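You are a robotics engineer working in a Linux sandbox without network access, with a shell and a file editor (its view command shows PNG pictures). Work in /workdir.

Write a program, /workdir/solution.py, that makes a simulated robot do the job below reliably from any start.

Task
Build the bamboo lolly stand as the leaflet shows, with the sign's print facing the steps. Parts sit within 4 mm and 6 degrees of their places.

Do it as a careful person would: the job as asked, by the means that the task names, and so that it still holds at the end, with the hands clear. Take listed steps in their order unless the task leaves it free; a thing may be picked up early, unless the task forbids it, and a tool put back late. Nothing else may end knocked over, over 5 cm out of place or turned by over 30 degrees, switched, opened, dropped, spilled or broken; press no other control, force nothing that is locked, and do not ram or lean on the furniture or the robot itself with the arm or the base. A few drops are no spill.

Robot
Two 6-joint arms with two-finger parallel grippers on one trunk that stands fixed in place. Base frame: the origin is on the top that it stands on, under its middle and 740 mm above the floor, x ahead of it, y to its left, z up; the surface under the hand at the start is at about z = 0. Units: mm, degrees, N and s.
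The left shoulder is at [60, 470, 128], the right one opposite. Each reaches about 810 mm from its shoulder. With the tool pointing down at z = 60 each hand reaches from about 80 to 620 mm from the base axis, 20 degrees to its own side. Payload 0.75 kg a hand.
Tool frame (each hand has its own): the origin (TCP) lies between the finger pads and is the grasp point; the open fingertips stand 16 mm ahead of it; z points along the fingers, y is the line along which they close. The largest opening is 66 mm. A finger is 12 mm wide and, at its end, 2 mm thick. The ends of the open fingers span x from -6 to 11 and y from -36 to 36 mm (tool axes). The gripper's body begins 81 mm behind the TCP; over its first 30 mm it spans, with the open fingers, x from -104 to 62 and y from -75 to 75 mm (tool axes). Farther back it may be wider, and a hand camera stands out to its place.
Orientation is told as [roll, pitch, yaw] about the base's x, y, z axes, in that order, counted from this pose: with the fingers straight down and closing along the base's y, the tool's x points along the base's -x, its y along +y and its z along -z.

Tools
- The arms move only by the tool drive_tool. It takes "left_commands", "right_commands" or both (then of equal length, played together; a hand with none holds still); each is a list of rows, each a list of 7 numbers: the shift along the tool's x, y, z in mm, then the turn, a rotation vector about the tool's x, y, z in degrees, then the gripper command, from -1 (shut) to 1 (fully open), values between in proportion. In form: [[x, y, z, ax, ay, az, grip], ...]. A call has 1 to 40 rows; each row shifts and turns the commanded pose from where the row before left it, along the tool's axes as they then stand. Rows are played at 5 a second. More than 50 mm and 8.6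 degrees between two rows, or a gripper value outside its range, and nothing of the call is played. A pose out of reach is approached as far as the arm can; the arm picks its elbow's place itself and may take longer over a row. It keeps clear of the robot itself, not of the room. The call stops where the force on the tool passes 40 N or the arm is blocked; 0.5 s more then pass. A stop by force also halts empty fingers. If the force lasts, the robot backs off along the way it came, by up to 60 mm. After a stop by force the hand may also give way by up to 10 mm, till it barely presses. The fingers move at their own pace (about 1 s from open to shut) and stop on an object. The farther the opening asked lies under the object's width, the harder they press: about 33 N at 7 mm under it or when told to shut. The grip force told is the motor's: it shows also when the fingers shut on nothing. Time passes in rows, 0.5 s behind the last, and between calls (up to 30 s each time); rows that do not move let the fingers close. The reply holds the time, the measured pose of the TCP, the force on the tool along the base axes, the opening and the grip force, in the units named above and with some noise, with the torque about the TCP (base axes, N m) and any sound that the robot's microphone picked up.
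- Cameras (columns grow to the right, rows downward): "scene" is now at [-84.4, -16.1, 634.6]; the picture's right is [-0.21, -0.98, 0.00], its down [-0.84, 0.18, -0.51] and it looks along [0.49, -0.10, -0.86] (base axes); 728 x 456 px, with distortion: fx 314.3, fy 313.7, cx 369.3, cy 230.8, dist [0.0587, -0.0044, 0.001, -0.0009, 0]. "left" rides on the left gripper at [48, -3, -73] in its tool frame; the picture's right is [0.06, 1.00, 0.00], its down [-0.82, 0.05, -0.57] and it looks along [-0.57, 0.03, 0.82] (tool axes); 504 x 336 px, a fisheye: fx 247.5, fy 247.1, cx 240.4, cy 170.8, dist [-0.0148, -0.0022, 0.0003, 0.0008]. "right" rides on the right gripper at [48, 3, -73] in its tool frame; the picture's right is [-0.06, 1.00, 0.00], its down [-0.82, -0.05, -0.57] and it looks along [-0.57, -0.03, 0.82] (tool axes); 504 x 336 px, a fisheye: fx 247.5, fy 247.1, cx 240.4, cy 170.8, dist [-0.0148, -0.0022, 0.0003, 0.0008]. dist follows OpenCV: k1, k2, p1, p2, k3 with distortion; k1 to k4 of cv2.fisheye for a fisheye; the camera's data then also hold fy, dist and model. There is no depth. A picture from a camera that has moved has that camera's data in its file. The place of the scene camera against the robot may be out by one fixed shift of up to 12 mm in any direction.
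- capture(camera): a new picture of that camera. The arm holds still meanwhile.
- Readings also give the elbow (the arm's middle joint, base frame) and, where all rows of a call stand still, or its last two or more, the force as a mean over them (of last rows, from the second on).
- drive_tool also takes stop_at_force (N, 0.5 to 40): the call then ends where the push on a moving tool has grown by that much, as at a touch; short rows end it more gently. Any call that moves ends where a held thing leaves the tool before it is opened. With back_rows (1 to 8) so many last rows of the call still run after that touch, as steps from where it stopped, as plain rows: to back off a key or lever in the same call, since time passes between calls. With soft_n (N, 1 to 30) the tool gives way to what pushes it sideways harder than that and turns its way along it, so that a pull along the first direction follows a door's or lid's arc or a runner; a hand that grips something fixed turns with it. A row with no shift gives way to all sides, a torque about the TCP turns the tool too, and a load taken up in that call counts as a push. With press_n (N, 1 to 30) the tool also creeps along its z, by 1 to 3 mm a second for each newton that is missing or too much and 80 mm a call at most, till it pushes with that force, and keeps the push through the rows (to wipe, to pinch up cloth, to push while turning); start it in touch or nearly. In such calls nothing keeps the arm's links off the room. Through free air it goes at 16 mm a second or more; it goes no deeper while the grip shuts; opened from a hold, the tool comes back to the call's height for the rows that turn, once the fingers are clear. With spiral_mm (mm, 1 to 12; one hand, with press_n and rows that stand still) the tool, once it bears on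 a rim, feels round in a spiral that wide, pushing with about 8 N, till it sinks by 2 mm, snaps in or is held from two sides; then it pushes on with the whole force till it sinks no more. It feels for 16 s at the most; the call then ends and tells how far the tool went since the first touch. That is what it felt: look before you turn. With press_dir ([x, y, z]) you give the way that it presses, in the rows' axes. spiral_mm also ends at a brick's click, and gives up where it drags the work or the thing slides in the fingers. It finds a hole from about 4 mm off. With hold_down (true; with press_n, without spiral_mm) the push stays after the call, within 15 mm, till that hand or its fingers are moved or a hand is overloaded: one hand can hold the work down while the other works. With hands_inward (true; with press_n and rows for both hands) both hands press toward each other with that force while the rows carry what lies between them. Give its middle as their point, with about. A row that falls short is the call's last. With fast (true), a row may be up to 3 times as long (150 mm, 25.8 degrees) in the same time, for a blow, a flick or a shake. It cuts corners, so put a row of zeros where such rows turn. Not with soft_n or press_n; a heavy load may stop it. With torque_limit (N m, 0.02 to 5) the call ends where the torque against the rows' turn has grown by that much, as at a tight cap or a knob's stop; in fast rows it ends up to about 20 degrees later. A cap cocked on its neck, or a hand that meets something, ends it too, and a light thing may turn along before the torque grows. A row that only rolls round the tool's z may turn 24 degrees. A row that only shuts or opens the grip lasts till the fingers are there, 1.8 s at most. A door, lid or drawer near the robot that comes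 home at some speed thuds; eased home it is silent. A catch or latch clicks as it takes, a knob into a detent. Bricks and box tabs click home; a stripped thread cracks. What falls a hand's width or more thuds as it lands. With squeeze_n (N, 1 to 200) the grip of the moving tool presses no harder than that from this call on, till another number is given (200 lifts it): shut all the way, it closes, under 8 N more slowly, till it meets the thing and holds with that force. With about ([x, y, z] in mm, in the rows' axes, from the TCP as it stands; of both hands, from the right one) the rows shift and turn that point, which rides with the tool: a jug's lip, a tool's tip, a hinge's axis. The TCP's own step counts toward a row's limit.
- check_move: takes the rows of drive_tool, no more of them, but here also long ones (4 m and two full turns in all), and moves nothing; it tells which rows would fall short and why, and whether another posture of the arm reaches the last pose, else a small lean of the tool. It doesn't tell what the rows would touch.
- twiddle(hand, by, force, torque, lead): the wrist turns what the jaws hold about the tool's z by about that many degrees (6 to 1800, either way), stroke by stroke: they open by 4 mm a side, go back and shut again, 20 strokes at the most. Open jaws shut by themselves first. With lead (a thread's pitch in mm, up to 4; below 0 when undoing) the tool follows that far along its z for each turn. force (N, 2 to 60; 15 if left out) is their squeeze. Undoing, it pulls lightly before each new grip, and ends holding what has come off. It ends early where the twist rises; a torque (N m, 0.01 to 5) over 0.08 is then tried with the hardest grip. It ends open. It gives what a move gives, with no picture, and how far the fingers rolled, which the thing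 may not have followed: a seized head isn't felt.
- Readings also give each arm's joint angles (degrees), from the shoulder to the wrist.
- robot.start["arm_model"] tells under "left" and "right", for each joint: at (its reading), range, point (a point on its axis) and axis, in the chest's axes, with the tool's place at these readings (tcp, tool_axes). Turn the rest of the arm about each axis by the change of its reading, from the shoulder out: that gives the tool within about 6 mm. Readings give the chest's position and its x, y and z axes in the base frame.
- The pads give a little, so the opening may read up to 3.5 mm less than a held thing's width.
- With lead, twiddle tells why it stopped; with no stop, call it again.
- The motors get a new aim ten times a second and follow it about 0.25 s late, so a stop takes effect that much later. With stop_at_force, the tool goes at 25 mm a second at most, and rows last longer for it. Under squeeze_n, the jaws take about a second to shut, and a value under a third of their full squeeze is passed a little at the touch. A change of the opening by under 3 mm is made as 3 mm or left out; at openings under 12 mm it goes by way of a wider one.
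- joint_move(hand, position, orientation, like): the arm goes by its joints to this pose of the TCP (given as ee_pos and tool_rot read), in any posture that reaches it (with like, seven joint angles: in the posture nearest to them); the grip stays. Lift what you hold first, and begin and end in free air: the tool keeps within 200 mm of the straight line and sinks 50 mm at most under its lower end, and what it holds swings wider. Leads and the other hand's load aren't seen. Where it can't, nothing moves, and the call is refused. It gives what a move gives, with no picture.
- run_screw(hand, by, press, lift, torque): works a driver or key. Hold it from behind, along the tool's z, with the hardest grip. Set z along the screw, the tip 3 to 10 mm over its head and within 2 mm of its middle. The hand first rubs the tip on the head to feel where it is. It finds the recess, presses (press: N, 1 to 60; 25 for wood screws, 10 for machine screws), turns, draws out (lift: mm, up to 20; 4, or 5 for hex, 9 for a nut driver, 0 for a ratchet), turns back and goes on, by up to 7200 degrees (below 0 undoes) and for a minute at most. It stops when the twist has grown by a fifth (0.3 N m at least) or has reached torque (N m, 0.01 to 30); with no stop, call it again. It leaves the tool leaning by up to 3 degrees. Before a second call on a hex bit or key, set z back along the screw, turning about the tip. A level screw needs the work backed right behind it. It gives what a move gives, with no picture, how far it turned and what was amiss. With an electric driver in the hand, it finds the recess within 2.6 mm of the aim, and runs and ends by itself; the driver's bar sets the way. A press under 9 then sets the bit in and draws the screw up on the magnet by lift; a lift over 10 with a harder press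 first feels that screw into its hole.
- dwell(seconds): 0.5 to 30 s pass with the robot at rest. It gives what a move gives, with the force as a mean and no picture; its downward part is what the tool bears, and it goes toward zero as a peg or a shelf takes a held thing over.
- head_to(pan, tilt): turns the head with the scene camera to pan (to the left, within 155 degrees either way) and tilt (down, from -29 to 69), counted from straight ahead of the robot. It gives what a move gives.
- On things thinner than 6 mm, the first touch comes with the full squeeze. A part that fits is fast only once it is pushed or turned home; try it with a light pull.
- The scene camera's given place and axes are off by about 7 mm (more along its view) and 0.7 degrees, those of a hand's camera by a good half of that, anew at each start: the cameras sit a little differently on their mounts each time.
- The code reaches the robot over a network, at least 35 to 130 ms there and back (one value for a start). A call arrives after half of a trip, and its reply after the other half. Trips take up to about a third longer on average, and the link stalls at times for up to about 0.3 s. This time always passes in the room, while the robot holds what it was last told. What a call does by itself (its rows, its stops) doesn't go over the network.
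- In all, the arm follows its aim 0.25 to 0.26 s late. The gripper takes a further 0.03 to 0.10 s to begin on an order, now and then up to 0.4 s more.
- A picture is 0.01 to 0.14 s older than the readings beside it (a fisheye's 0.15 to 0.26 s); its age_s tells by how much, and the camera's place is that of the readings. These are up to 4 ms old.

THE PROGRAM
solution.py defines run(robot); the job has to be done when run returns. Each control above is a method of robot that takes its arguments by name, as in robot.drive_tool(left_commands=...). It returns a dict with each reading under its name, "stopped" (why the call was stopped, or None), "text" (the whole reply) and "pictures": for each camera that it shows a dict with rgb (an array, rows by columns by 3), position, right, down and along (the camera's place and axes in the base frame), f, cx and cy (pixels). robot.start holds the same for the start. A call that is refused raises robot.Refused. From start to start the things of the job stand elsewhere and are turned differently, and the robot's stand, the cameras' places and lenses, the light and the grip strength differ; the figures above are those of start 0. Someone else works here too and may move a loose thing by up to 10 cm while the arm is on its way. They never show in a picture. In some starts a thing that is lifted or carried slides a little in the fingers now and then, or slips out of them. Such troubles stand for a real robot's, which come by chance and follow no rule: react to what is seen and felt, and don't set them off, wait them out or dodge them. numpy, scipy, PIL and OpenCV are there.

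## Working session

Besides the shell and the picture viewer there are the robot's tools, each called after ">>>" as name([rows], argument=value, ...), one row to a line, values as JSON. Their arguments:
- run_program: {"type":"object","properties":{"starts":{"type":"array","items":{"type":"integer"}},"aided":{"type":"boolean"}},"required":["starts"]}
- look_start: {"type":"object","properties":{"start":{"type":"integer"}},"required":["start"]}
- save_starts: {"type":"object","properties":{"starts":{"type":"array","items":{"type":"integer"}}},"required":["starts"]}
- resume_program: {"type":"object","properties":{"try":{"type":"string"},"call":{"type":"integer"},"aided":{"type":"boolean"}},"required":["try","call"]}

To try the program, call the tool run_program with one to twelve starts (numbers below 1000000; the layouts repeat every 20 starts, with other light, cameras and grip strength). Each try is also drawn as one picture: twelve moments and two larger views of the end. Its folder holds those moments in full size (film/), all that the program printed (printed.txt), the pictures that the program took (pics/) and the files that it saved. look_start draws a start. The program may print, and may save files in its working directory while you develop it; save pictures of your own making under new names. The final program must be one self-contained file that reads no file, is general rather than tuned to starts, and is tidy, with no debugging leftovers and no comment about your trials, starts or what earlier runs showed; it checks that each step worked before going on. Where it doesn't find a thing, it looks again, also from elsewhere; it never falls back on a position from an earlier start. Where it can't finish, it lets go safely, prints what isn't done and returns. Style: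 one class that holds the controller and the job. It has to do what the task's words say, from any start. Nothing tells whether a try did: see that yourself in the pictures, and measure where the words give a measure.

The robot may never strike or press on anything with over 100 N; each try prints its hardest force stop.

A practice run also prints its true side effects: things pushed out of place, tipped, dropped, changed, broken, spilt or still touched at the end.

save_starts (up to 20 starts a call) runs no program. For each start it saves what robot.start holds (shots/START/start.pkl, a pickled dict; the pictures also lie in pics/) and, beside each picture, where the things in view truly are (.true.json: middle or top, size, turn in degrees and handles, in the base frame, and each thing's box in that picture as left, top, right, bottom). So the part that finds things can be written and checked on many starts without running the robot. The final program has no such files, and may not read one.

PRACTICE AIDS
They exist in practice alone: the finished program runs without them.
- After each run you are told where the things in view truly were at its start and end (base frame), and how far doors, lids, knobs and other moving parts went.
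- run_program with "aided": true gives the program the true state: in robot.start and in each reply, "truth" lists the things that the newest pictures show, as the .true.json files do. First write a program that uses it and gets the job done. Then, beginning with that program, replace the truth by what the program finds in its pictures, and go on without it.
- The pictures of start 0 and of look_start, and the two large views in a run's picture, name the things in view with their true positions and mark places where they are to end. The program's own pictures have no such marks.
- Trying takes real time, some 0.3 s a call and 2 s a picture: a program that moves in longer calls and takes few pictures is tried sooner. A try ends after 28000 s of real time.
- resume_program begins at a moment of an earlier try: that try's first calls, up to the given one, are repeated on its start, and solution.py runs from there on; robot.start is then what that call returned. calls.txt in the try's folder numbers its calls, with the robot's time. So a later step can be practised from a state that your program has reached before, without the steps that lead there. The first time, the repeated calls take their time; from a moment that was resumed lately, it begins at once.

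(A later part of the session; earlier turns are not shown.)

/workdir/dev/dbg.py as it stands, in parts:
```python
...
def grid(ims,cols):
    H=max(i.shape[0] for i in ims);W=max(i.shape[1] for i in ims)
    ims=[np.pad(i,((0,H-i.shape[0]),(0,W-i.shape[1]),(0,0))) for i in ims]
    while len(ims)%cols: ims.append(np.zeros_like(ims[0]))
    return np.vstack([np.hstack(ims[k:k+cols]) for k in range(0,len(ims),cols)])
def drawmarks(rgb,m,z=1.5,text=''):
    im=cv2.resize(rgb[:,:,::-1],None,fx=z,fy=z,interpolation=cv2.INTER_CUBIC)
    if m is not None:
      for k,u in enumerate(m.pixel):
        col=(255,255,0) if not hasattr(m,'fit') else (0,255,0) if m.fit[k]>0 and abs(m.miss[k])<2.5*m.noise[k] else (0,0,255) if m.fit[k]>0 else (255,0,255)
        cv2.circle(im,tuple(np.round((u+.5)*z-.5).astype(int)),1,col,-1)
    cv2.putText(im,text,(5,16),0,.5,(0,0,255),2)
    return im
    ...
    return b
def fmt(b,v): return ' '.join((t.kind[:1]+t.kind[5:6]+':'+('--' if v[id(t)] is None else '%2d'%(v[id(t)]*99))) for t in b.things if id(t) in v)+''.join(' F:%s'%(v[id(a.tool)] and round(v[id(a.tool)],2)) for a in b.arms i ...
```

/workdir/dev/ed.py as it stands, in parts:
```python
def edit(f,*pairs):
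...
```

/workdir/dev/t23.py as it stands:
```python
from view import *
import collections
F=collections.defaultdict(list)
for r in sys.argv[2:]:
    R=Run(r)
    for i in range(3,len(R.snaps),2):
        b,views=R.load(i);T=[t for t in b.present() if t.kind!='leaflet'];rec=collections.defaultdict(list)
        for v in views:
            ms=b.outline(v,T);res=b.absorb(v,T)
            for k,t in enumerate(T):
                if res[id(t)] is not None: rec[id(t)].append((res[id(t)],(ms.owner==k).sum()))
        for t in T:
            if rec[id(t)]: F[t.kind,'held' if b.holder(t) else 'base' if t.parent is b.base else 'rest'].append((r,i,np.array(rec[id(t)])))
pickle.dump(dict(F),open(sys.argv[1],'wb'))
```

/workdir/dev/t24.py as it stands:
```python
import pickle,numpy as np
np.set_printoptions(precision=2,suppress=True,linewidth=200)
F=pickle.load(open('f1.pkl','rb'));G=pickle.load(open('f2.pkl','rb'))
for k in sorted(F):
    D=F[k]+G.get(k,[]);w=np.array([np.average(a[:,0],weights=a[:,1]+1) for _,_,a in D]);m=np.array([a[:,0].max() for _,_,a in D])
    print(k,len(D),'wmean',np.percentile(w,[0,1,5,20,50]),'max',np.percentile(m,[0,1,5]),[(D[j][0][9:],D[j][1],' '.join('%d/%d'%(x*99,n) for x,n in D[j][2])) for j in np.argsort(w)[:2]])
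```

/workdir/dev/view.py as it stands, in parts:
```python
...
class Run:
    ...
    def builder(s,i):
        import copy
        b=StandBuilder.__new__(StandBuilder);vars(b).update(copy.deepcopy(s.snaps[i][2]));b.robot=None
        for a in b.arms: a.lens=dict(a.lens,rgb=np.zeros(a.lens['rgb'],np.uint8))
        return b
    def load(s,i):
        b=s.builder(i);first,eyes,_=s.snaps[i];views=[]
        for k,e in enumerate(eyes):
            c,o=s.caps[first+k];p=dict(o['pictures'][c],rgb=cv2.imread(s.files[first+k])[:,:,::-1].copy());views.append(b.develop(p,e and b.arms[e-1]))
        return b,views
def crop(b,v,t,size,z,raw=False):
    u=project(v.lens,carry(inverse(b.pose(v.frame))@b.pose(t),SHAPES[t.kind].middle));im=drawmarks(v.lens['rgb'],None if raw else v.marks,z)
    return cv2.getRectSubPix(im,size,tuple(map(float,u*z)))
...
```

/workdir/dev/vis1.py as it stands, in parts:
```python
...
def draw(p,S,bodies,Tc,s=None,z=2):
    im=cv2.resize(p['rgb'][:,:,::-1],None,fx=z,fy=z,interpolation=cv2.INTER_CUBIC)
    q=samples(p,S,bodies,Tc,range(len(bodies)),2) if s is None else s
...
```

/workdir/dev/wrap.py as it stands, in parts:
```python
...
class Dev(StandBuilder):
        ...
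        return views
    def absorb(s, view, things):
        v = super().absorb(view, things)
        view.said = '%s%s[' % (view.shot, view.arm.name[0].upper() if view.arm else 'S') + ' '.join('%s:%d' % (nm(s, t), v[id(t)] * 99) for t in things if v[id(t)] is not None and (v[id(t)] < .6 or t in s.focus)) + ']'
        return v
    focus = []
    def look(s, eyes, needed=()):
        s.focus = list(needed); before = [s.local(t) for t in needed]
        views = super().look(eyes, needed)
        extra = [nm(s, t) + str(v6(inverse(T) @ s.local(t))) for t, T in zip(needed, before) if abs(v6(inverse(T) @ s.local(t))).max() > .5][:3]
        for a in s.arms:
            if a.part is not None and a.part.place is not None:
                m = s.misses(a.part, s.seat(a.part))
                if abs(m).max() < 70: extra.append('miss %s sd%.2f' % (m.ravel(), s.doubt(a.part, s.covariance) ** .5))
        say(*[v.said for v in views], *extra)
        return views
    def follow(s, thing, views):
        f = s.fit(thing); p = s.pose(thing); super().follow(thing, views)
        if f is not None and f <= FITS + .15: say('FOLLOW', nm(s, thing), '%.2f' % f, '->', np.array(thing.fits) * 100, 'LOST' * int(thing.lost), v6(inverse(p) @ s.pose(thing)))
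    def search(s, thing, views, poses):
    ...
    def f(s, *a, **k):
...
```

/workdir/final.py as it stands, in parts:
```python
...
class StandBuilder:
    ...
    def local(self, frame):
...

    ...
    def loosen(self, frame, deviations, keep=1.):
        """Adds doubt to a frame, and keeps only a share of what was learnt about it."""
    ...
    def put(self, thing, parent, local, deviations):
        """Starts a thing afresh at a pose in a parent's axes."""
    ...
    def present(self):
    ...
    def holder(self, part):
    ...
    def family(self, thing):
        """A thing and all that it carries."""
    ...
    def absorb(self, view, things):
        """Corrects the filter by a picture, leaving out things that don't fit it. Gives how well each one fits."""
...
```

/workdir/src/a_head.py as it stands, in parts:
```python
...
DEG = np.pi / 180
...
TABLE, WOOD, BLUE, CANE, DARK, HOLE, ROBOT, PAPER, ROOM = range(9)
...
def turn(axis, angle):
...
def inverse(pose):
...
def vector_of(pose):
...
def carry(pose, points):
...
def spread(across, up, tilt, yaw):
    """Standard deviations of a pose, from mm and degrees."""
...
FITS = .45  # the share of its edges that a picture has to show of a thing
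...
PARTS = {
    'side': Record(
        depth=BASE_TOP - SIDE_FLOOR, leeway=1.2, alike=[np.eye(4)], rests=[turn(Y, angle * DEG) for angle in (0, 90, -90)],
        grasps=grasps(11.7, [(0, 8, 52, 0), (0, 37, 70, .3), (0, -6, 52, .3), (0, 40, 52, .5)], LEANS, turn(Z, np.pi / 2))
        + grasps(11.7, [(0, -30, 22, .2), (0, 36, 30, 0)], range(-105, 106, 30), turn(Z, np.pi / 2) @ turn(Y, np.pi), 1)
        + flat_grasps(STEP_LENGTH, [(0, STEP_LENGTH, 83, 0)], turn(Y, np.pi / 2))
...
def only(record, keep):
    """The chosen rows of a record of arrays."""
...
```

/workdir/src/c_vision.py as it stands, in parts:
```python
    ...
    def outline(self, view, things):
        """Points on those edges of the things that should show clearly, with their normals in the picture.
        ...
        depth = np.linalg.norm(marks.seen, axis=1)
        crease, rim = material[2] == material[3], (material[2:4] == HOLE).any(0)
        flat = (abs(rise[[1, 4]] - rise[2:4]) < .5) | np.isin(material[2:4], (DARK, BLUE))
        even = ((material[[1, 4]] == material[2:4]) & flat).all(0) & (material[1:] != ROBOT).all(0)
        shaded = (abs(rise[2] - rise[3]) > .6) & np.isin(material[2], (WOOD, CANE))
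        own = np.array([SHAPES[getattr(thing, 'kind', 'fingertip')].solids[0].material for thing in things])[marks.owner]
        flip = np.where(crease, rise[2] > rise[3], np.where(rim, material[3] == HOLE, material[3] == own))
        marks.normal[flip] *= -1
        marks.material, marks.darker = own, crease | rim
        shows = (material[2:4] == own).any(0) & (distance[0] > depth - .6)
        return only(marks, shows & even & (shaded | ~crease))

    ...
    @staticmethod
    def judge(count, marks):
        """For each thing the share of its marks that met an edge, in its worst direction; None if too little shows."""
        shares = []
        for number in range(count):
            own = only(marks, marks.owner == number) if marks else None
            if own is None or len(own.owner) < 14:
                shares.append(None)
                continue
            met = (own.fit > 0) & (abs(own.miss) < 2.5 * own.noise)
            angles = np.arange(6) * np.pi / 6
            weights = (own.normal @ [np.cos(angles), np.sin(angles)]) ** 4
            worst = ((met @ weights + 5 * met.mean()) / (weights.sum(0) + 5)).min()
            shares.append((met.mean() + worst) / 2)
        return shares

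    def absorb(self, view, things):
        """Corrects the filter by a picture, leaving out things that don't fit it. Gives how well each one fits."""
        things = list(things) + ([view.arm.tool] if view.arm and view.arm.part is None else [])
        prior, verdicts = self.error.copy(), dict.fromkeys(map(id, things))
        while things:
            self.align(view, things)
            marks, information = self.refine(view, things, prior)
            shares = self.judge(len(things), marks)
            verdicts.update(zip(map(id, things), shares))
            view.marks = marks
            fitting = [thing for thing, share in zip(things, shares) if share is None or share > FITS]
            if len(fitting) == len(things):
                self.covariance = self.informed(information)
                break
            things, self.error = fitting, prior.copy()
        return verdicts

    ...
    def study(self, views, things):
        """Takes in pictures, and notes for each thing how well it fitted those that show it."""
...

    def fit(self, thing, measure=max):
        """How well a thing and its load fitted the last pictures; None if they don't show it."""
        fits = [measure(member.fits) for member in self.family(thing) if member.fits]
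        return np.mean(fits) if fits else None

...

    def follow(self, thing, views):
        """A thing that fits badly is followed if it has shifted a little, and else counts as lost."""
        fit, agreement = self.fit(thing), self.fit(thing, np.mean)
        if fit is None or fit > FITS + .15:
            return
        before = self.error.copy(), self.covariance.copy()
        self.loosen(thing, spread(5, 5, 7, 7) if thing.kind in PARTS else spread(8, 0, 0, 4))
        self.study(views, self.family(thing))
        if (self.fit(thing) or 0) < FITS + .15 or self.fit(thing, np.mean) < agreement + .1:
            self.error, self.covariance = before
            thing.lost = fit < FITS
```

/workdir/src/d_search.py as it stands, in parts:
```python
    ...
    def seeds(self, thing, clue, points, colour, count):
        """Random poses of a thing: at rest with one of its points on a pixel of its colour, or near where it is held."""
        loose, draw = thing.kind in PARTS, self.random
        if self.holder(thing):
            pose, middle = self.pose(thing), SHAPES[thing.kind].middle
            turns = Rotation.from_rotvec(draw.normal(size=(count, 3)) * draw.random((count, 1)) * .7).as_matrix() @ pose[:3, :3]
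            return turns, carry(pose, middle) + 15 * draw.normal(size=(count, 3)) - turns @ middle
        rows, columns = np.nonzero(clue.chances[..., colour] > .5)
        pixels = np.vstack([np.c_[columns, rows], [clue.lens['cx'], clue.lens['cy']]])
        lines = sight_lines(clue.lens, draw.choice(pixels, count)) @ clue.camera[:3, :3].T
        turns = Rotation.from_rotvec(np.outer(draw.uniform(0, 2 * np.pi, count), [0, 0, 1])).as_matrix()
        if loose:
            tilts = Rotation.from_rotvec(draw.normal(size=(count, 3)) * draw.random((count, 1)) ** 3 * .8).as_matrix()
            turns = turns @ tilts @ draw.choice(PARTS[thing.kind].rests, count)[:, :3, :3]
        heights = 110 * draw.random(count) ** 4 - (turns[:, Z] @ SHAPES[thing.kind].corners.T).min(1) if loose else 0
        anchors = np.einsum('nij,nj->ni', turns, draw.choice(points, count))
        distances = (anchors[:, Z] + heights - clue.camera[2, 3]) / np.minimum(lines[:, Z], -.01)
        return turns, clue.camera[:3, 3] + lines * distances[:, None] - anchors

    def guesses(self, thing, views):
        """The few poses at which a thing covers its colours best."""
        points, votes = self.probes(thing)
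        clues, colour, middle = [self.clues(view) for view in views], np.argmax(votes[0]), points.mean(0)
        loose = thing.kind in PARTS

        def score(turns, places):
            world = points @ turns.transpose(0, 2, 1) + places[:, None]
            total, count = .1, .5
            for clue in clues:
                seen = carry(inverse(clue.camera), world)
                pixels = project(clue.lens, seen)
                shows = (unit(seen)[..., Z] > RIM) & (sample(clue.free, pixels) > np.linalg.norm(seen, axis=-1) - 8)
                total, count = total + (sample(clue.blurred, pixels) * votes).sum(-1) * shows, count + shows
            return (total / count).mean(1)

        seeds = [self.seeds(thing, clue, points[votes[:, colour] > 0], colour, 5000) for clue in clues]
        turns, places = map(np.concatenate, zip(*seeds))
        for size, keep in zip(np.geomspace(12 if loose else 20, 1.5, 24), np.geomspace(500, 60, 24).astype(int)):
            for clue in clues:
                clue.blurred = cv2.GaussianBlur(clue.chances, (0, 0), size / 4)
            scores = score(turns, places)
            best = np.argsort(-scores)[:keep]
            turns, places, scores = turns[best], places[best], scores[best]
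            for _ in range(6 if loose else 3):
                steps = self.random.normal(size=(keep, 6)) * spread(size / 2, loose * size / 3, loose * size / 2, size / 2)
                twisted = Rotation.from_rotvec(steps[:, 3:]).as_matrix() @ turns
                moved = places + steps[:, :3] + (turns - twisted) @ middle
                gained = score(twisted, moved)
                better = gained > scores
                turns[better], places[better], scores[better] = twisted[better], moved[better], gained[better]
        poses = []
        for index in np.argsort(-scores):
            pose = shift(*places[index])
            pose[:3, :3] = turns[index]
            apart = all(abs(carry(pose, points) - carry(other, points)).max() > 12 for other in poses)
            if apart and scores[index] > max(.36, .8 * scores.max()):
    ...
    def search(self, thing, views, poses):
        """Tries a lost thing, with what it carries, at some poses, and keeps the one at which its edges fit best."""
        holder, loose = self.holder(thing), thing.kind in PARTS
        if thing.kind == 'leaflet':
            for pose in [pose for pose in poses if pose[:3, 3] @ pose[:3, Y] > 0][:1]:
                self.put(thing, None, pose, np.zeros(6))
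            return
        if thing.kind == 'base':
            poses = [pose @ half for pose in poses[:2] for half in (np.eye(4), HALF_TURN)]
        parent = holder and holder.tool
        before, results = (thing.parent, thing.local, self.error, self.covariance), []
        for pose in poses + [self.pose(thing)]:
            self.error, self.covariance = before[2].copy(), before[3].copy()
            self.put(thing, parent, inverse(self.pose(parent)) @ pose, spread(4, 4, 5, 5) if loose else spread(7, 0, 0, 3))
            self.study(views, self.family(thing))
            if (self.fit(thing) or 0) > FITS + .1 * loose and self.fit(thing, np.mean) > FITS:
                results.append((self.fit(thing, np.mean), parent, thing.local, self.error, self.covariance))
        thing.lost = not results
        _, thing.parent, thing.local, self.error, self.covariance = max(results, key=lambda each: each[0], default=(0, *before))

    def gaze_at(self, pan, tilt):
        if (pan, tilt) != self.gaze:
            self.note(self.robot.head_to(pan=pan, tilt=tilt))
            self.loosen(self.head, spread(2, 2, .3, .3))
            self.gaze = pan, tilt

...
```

```bash
cd /workdir/dev; cat > mv.py <<'E'
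# mv.py z cols RUN:snap.k ... : overlays from several runs
from view import *
ims=[];runs={}
for a in sys.argv[3:]:
    r,s,*f=a.split(':');R=runs.setdefault(r,None) or Run(r);runs[r]=R;i,k=map(int,s.split('.'));b,views=R.load(i)
    for v in views[:k+1]: res=b.absorb(v,[t for t in b.present() if t.kind!='leaflet'])
    print(a,fmt(b,res))
    if f: im=crop(b,v,(b.parts+b.things)[int(f[0])],(504,400),float(f[1]));cv2.putText(im,a[4:],(5,16),0,.5,(0,0,255),2);ims.append(im)
    else: ims.append(drawmarks(v.lens['rgb'],v.marks,float(sys.argv[1]),a[4:]))
cv2.imwrite('m1.png',grid(ims,int(sys.argv[2])))
E
python3 mv.py 1.3 3 014_start8:7.0 014_start8:75.1 014_start8:73.0 014_start8:29.0 014_start10:87.0 014_start7:63.0 >/dev/null
```

```text
(no output)
```

View /workdir/dev/m1.png

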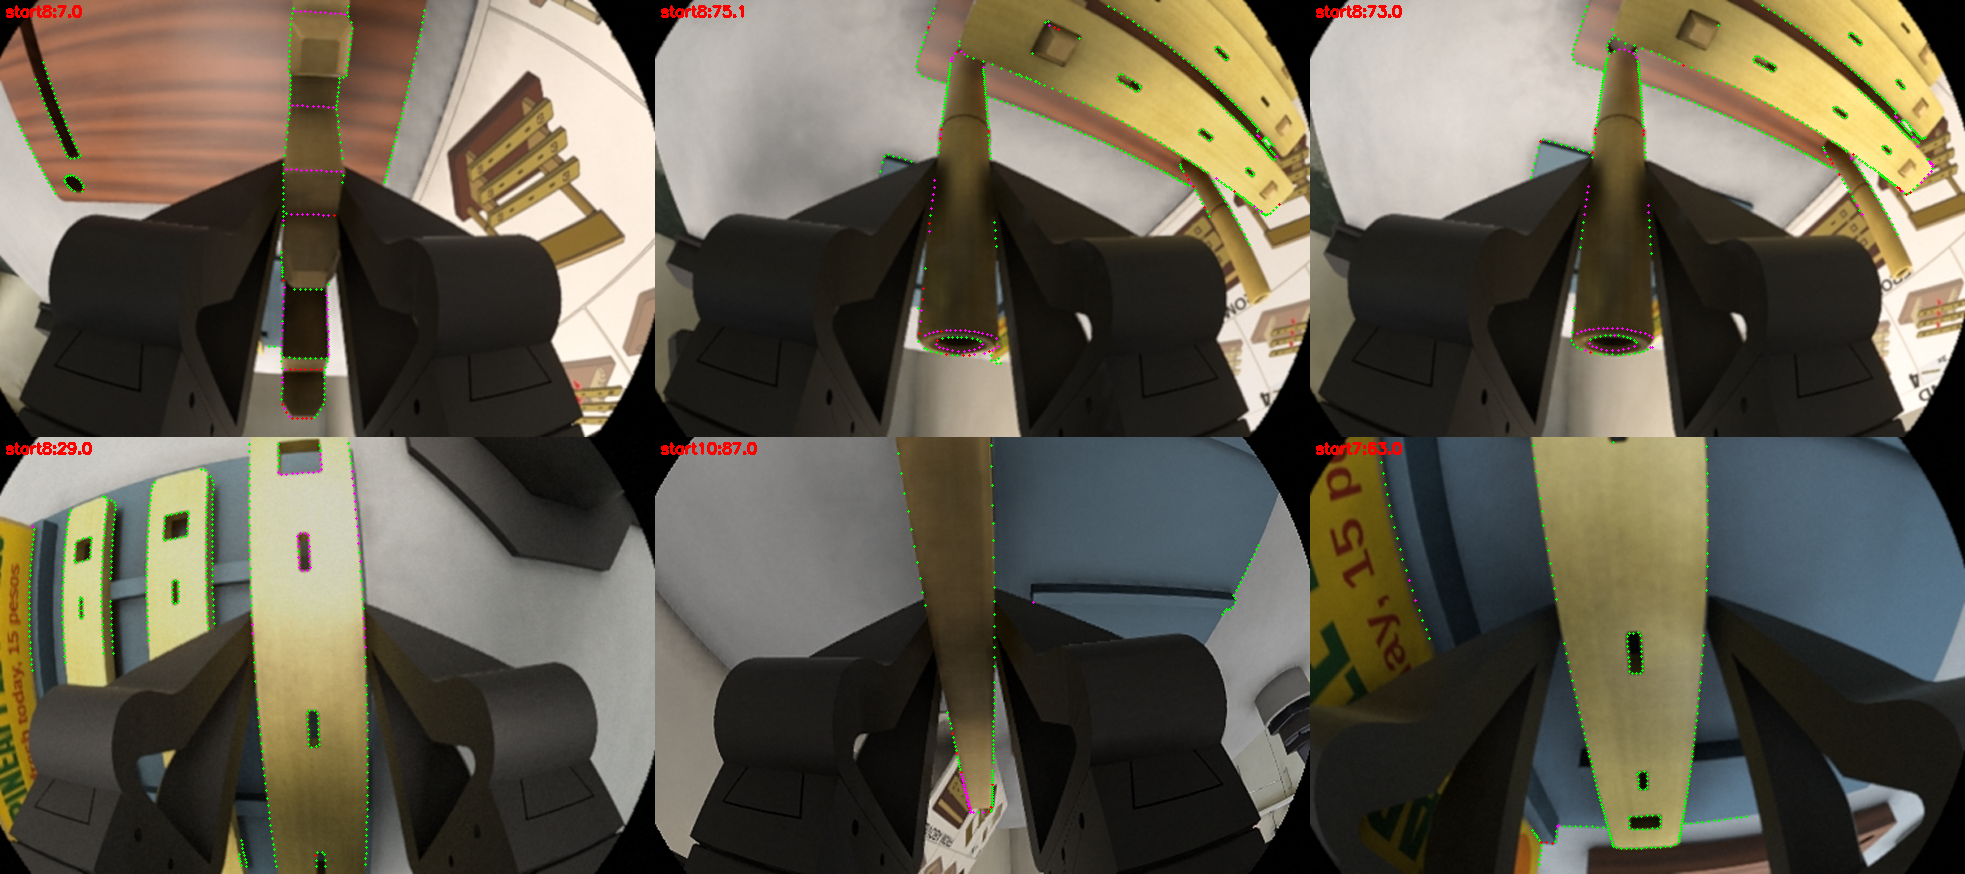

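```bash
cd /workdir/dev; python3 - <<'E'
from ed import edit
edit('c_vision.py',
"        marks.material, marks.darker = own, crease | rim\n","""        marks.material, marks.darker = own, crease | rim
        marks.plain = np.where(crease | (np.isin(material[2:4], (DARK, PAPER)).any(0) & (own != DARK)), .35, 1)
""",
("    def judge(","    def absorb("),'''    def judge(count, marks):
        """For each thing the share of its marks that met an edge, with its worst direction in mind, and their number.

        Edges that are often faint are missed less. The verdict is None where too little shows.
        """
        verdicts = []
        for number in range(count):
            own = only(marks, marks.owner == number) if marks else None
            if own is None or len(own.owner) < 14:
                verdicts.append(None)
                continue
            met = (own.fit > 0) & (abs(own.miss) < 2.5 * own.noise)
            counted, angles = np.where(met, 1, own.plain), np.arange(6) * np.pi / 6
            share, weights = met.sum() / counted.sum(), (own.normal @ [np.cos(angles), np.sin(angles)]) ** 4
            worst = ((met @ weights + 5 * share) / (counted @ weights + 5)).min()
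            verdicts.append(((share + worst) / 2, counted.sum()))
        return verdicts

''',
"if share is None or share > FITS]","if share is None or share[0] > FITS]",
("    def fit(","    def look("),'''    def fit(self, thing):
        """How well a thing and its load fitted the last pictures; None if they show too little of it."""
        shares, counts = np.reshape([each for member in self.family(thing) for each in member.fits], (-1, 2)).T
        return shares @ counts / counts.sum() if counts.sum() > 28 else None

''',
("    def follow(",None),'''    def follow(self, thing, views):
        """A thing that fits badly is followed if it has shifted a little or slid in the fingers, and else counts as lost."""
        fit = self.fit(thing)
        if fit is None or fit > FITS + .22:
            return
        before = thing.parent, thing.local, self.error.copy(), self.covariance.copy()
        if self.holder(thing):
            self.search(thing, views, self.guesses(thing, views))
        else:
            self.loosen(thing, spread(5, 5, 7, 7) if thing.kind in PARTS else spread(8, 0, 0, 4))
            self.study(views, self.family(thing))
        if thing.lost or (self.fit(thing) or 0) < max(FITS + .15, fit + .1):
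            thing.parent, thing.local, self.error, self.covariance = before
            thing.lost = fit < FITS

''')
edit('d_search.py',
("        if self.holder(thing):\n            pose, middle","        rows, columns"),'''        if self.holder(thing):
            pose, tool = self.pose(thing), self.pose(self.holder(thing).tool)
            turns = Rotation.from_rotvec(np.outer(draw.normal(size=count) * draw.random(count), tool[:3, Y])).as_matrix()
            slides = draw.normal(size=(count, 3)) * [25, 0, 25] * draw.random((count, 1))
            return turns @ pose[:3, :3], carry(tool, slides) + turns @ (pose - tool)[:3, 3]
''',
"        loose = thing.kind in PARTS\n\n","""        holder = self.holder(thing)
        loose = thing.kind in PARTS and not holder
        plane = (self.pose(holder.tool) @ turn(X, np.pi / 2))[:3, :3] if holder else np.eye(3)

""",
"np.geomspace(12 if loose else 20, 1.5, 24)","np.geomspace(12 if thing.kind in PARTS else 20, 1.5, 24)",
"""                twisted = Rotation.from_rotvec(steps[:, 3:]).as_matrix() @ turns
                moved = places + steps[:, :3] + (turns - twisted) @ middle
""","""                twisted = Rotation.from_rotvec(steps[:, 3:] @ plane.T).as_matrix() @ turns
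                moved = places + steps[:, :3] @ plane.T + (turns - twisted) @ middle
""",
("        parent = holder and holder.tool","    def gaze_at("),'''        parent, doubt = holder and holder.tool, spread(4, 4, 5, 5) if loose else spread(7, 0, 0, 3)
        if holder:
            closing = self.local(thing)[Y, :3] ** 2
            doubt = np.r_[5 - 4.3 * closing, (1 + 4 * closing) * DEG]
        before, results = (thing.parent, thing.local, self.error, self.covariance, thing.fits), []
        for pose in poses + [self.pose(thing)]:
            self.error, self.covariance = before[2].copy(), before[3].copy()
            self.put(thing, parent, inverse(self.pose(parent)) @ pose, doubt)
            self.study(views, self.family(thing))
            if (self.fit(thing) or 0) > FITS + .1:
                results.append((self.fit(thing), parent, thing.local, self.error, self.covariance, thing.fits))
        thing.lost = not results
        _, thing.parent, thing.local, self.error, self.covariance, thing.fits = max(
            results, key=lambda each: each[0], default=(0, *before))

''')
edit('/workdir/dev/wrap.py',"v[id(t)] * 99) for t in things if v[id(t)] is not None and (v[id(t)] < .6","v[id(t)][0] * 99) for t in things if v[id(t)] is not None and (v[id(t)][0] < .5",
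"f <= FITS + .15","f <= FITS + .22","np.array(thing.fits) * 100","'%.2f' % (s.fit(thing) or 0)")
edit('/workdir/dev/dbg.py',"(v[id(t)]*99)","(v[id(t)][0]*99)","round(v[id(a.tool)],2)","round(v[id(a.tool)][0],2)")
s=open('t23.py').read().replace("ms=b.outline(v,T);","").replace("(res[id(t)],(ms.owner==k).sum())","res[id(t)]");open('t23.py','w').write(s)
s=open('t24.py').read().replace("D=F[k]+G.get(k,[]);","D=[d for d in F[k]+G.get(k,[]) if d[2][:,1].sum()>28];");open('t24.py','w').write(s)
E
(python3 t23.py f1.pkl 014_start1 014_start6 014_start7 014_start8 & python3 t23.py f2.pkl 014_start9 014_start10 014_start13 014_start14; wait) 2>&1 | tail -3; python3 t24.py
cat > t25.py <<'E'
from view import *
for r,i in(('014_start7',16),('015_start11',39),('014_start6',79),('015_start11',40),('014_start8',7),('014_start8',75),('014_start10',87)):
    R=Run(r);b,views=R.load(i);t=[a.part for a in b.arms if a.part][0];p=b.local(t);b.study(views,b.present());f=b.fit(t);t0=time.time()
    G=b.guesses(t,views);P=b.pose(t)
    b.follow(t,views);fin=R.builder(i+5);tf=fin.parts[b.parts.index(t)]
    print(r,i,t.kind,'%.2f -> %.2f'%(f,b.fit(t) or 0),t.lost,vector_of(inverse(p)@b.local(t))*[1,1,1,57,57,57],'later',vector_of(inverse(p)@fin.local(tf))*[1,1,1,57,57,57],'%.1fs'%(time.time()-t0),[vector_of(inverse(P)@g)[:3].round() for g in G[:3]])
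E
python3 t25.py
```

```text
('base', 'rest') 353 wmean [0.25 0.47 0.74 0.85 0.91] max [0.25 0.47 0.83] [('13', 5, '25/41'), ('7', 53, '30/50')]
('pole', 'base') 58 wmean [0.65 0.67 0.7  0.75 0.83] max [0.65 0.68 0.73] [('10', 89, '64/46'), ('6', 63, '74/48 60/74 91/14')]
('pole', 'held') 59 wmean [0.63 0.64 0.67 0.76 0.84] max [0.65 0.68 0.73] [('8', 75, '88/36 54/119'), ('8', 73, '64/133')]
('pole', 'rest') 122 wmean [0.55 0.6  0.69 0.8  0.93] max [0.55 0.6  0.69] [('13', 33, '54/37'), ('8', 59, '58/85')]
('pole board', 'rest') 357 wmean [0.59 0.92 0.94 0.97 0.99] max [0.59 0.95 0.97] [('10', 75, '58/106'), ('13', 83, '80/44 99/30')]
('rail', 'base') 458 wmean [0.51 0.61 0.76 0.91 0.97] max [0.51 0.61 0.81] [('10', 79, '50/39'), ('10', 81, '52/36')]
('rail', 'held') 77 wmean [0.62 0.7  0.86 0.9  0.95] max [0.75 0.79 0.92] [('8', 29, '57/164 99/18'), ('10', 45, '71/164 74/42')]
('rail', 'rest') 356 wmean [0.53 0.71 0.79 0.91 0.98] max [0.53 0.71 0.79] [('13', 33, '52/46'), ('13', 31, '62/67')]
('rail board', 'rest') 342 wmean [0.37 0.74 0.85 0.93 0.96] max [0.37 0.84 0.91] [('7', 53, '36/44'), ('8', 29, '39/90 92/54')]
('side', 'base') 191 wmean [0.5  0.63 0.78 0.85 0.91] max [0.5  0.63 0.79] [('10', 81, '49/32'), ('8', 77, '59/32')]
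('side', 'held') 64 wmean [0.45 0.57 0.73 0.82 0.87] max [0.49 0.7  0.83] [('7', 17, '48/263 22/41'), ('8', 7, '60/186 82/29')]
('side', 'rest') 60 wmean [0.76 0.79 0.83 0.9  0.96] max [0.87 0.88 0.9 ] [('9', 17, '73/141 94/15'), ('9', 13, '71/39 99/17')]
('sign', 'base') 16 wmean [0.76 0.76 0.76 0.83 0.89] max [0.76 0.77 0.79] [('6', 85, '80/163 67/184 84/48'), ('14', 87, '75/75')]
('sign', 'held') 28 wmean [0.4  0.52 0.83 0.88 0.91] max [0.57 0.66 0.93] [('6', 79, '56/50 23/49'), ('13', 89, '67/87 90/81 93/49')]
('sign', 'rest') 232 wmean [0.59 0.66 0.79 0.86 0.92] max [0.59 0.72 0.83] [('8', 33, '57/43'), ('14', 47, '63/36')]
014_start7 16 side 0.41 -> 0.41 True [-0.02  0.02 -0.02  0.   -0.    0.  ] later [ -0.49  -3.77 -24.59   2.01   0.17   0.12] 2.2s []
015_start11 39 side 0.39 -> 0.39 True [ 0.45 -0.02  0.02 -0.25 -1.4   0.82] later [  1.37  -1.45 -38.34   0.03  -0.54   0.31] 2.1s []
014_start6 79 sign 0.40 -> 0.92 False [  0.46  -1.22 -25.44   0.18  -0.58  -0.2 ] later [ -0.81  -0.96 -26.55   0.36  -0.5    0.16] 1.9s [array([  6.,  -0., -47.]), array([ 10.,  -0., -49.])]
015_start11 40 side 0.53 -> 0.98 False [  0.62   9.52 -33.5   -3.93   0.55  -0.8 ] later [  21.07  111.76   64.86 -119.61  122.64   12.41] 1.9s []
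014_start8 7 side 0.64 -> 0.75 False [ 0.4  -1.61 -0.01 -1.04 -0.31 -0.36] later [-0.5   0.86 -0.15  1.03  0.56 -0.76] 2.0s []
014_start8 75 pole 0.63 -> 0.67 False [-0.09 -0.77 -0.06 -0.64 -0.02 -1.21] later [-96.59 -62.82  79.29 -42.96 163.61  17.14] 3.1s []
014_start10 87 sign 0.88 -> 0.88 False [-0.07  0.85  0.34  1.02  0.11  0.01] later [-1.25 -0.27 -0.14  0.02 -0.11  0.09] 0.9s []
```

```bash
cd /workdir && cat build.sh && wc -l src/* && ls dev && ls
```

```text
#!/bin/bash
cd /workdir; cat src/*.py > final.py
if [ "$1" = final ]; then cp final.py solution.py; else
(cat final.py; echo "TRACED='hunt pick pass_over put_in set_down withdraw work'.split()"; cat dev/wrap.py; [ -n "$1" ] && cat $1) > solution.py; fi
python3 -m py_compile solution.py && wc -l final.py
  375 src/a_head.py
  183 src/b_state.py
  251 src/c_vision.py
  187 src/d_search.py
  179 src/e_motion.py
  163 src/f_plan.py
  248 src/g_job.py
 1586 total
cal0.pkl
dbg.py
drop.py
e2.py
e3.py
e4.py
e5.py
e5c.py
e6.py
e6b.py
e7.py
e8.py
ed.py
ev.py
exp_base.py
f1.pkl
f2.pkl
fr.npy
ims.pkl
k1.py
kin0.py
lag.py
lg.sh
m1.png
m2.png
mont.py
mv.py
o1.txt
o2.txt
ov.py
ov0.png
ov12.png
ov16.png
ov4.png
ov8.png
res0.pkl
res1.pkl
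show.py
src_ctx3
t1.py
t10.py
t11.py
t11b.py
t12.py
t13.py
t14.py
t15.py
t16.py
t17.py
t18.py
t19.py
t2.py
t20.py
t21.py
t22.py
t23.py
t24.py
t25.py
t3.py
t4.py
t5.py
t6.py
t7.py
t8.py
t9.py
view.py
vis0.py
vis1.py
wrap.py
__pycache__
build.sh
dev
final.py
pics
runs
shots
solution.py
src
start0
```

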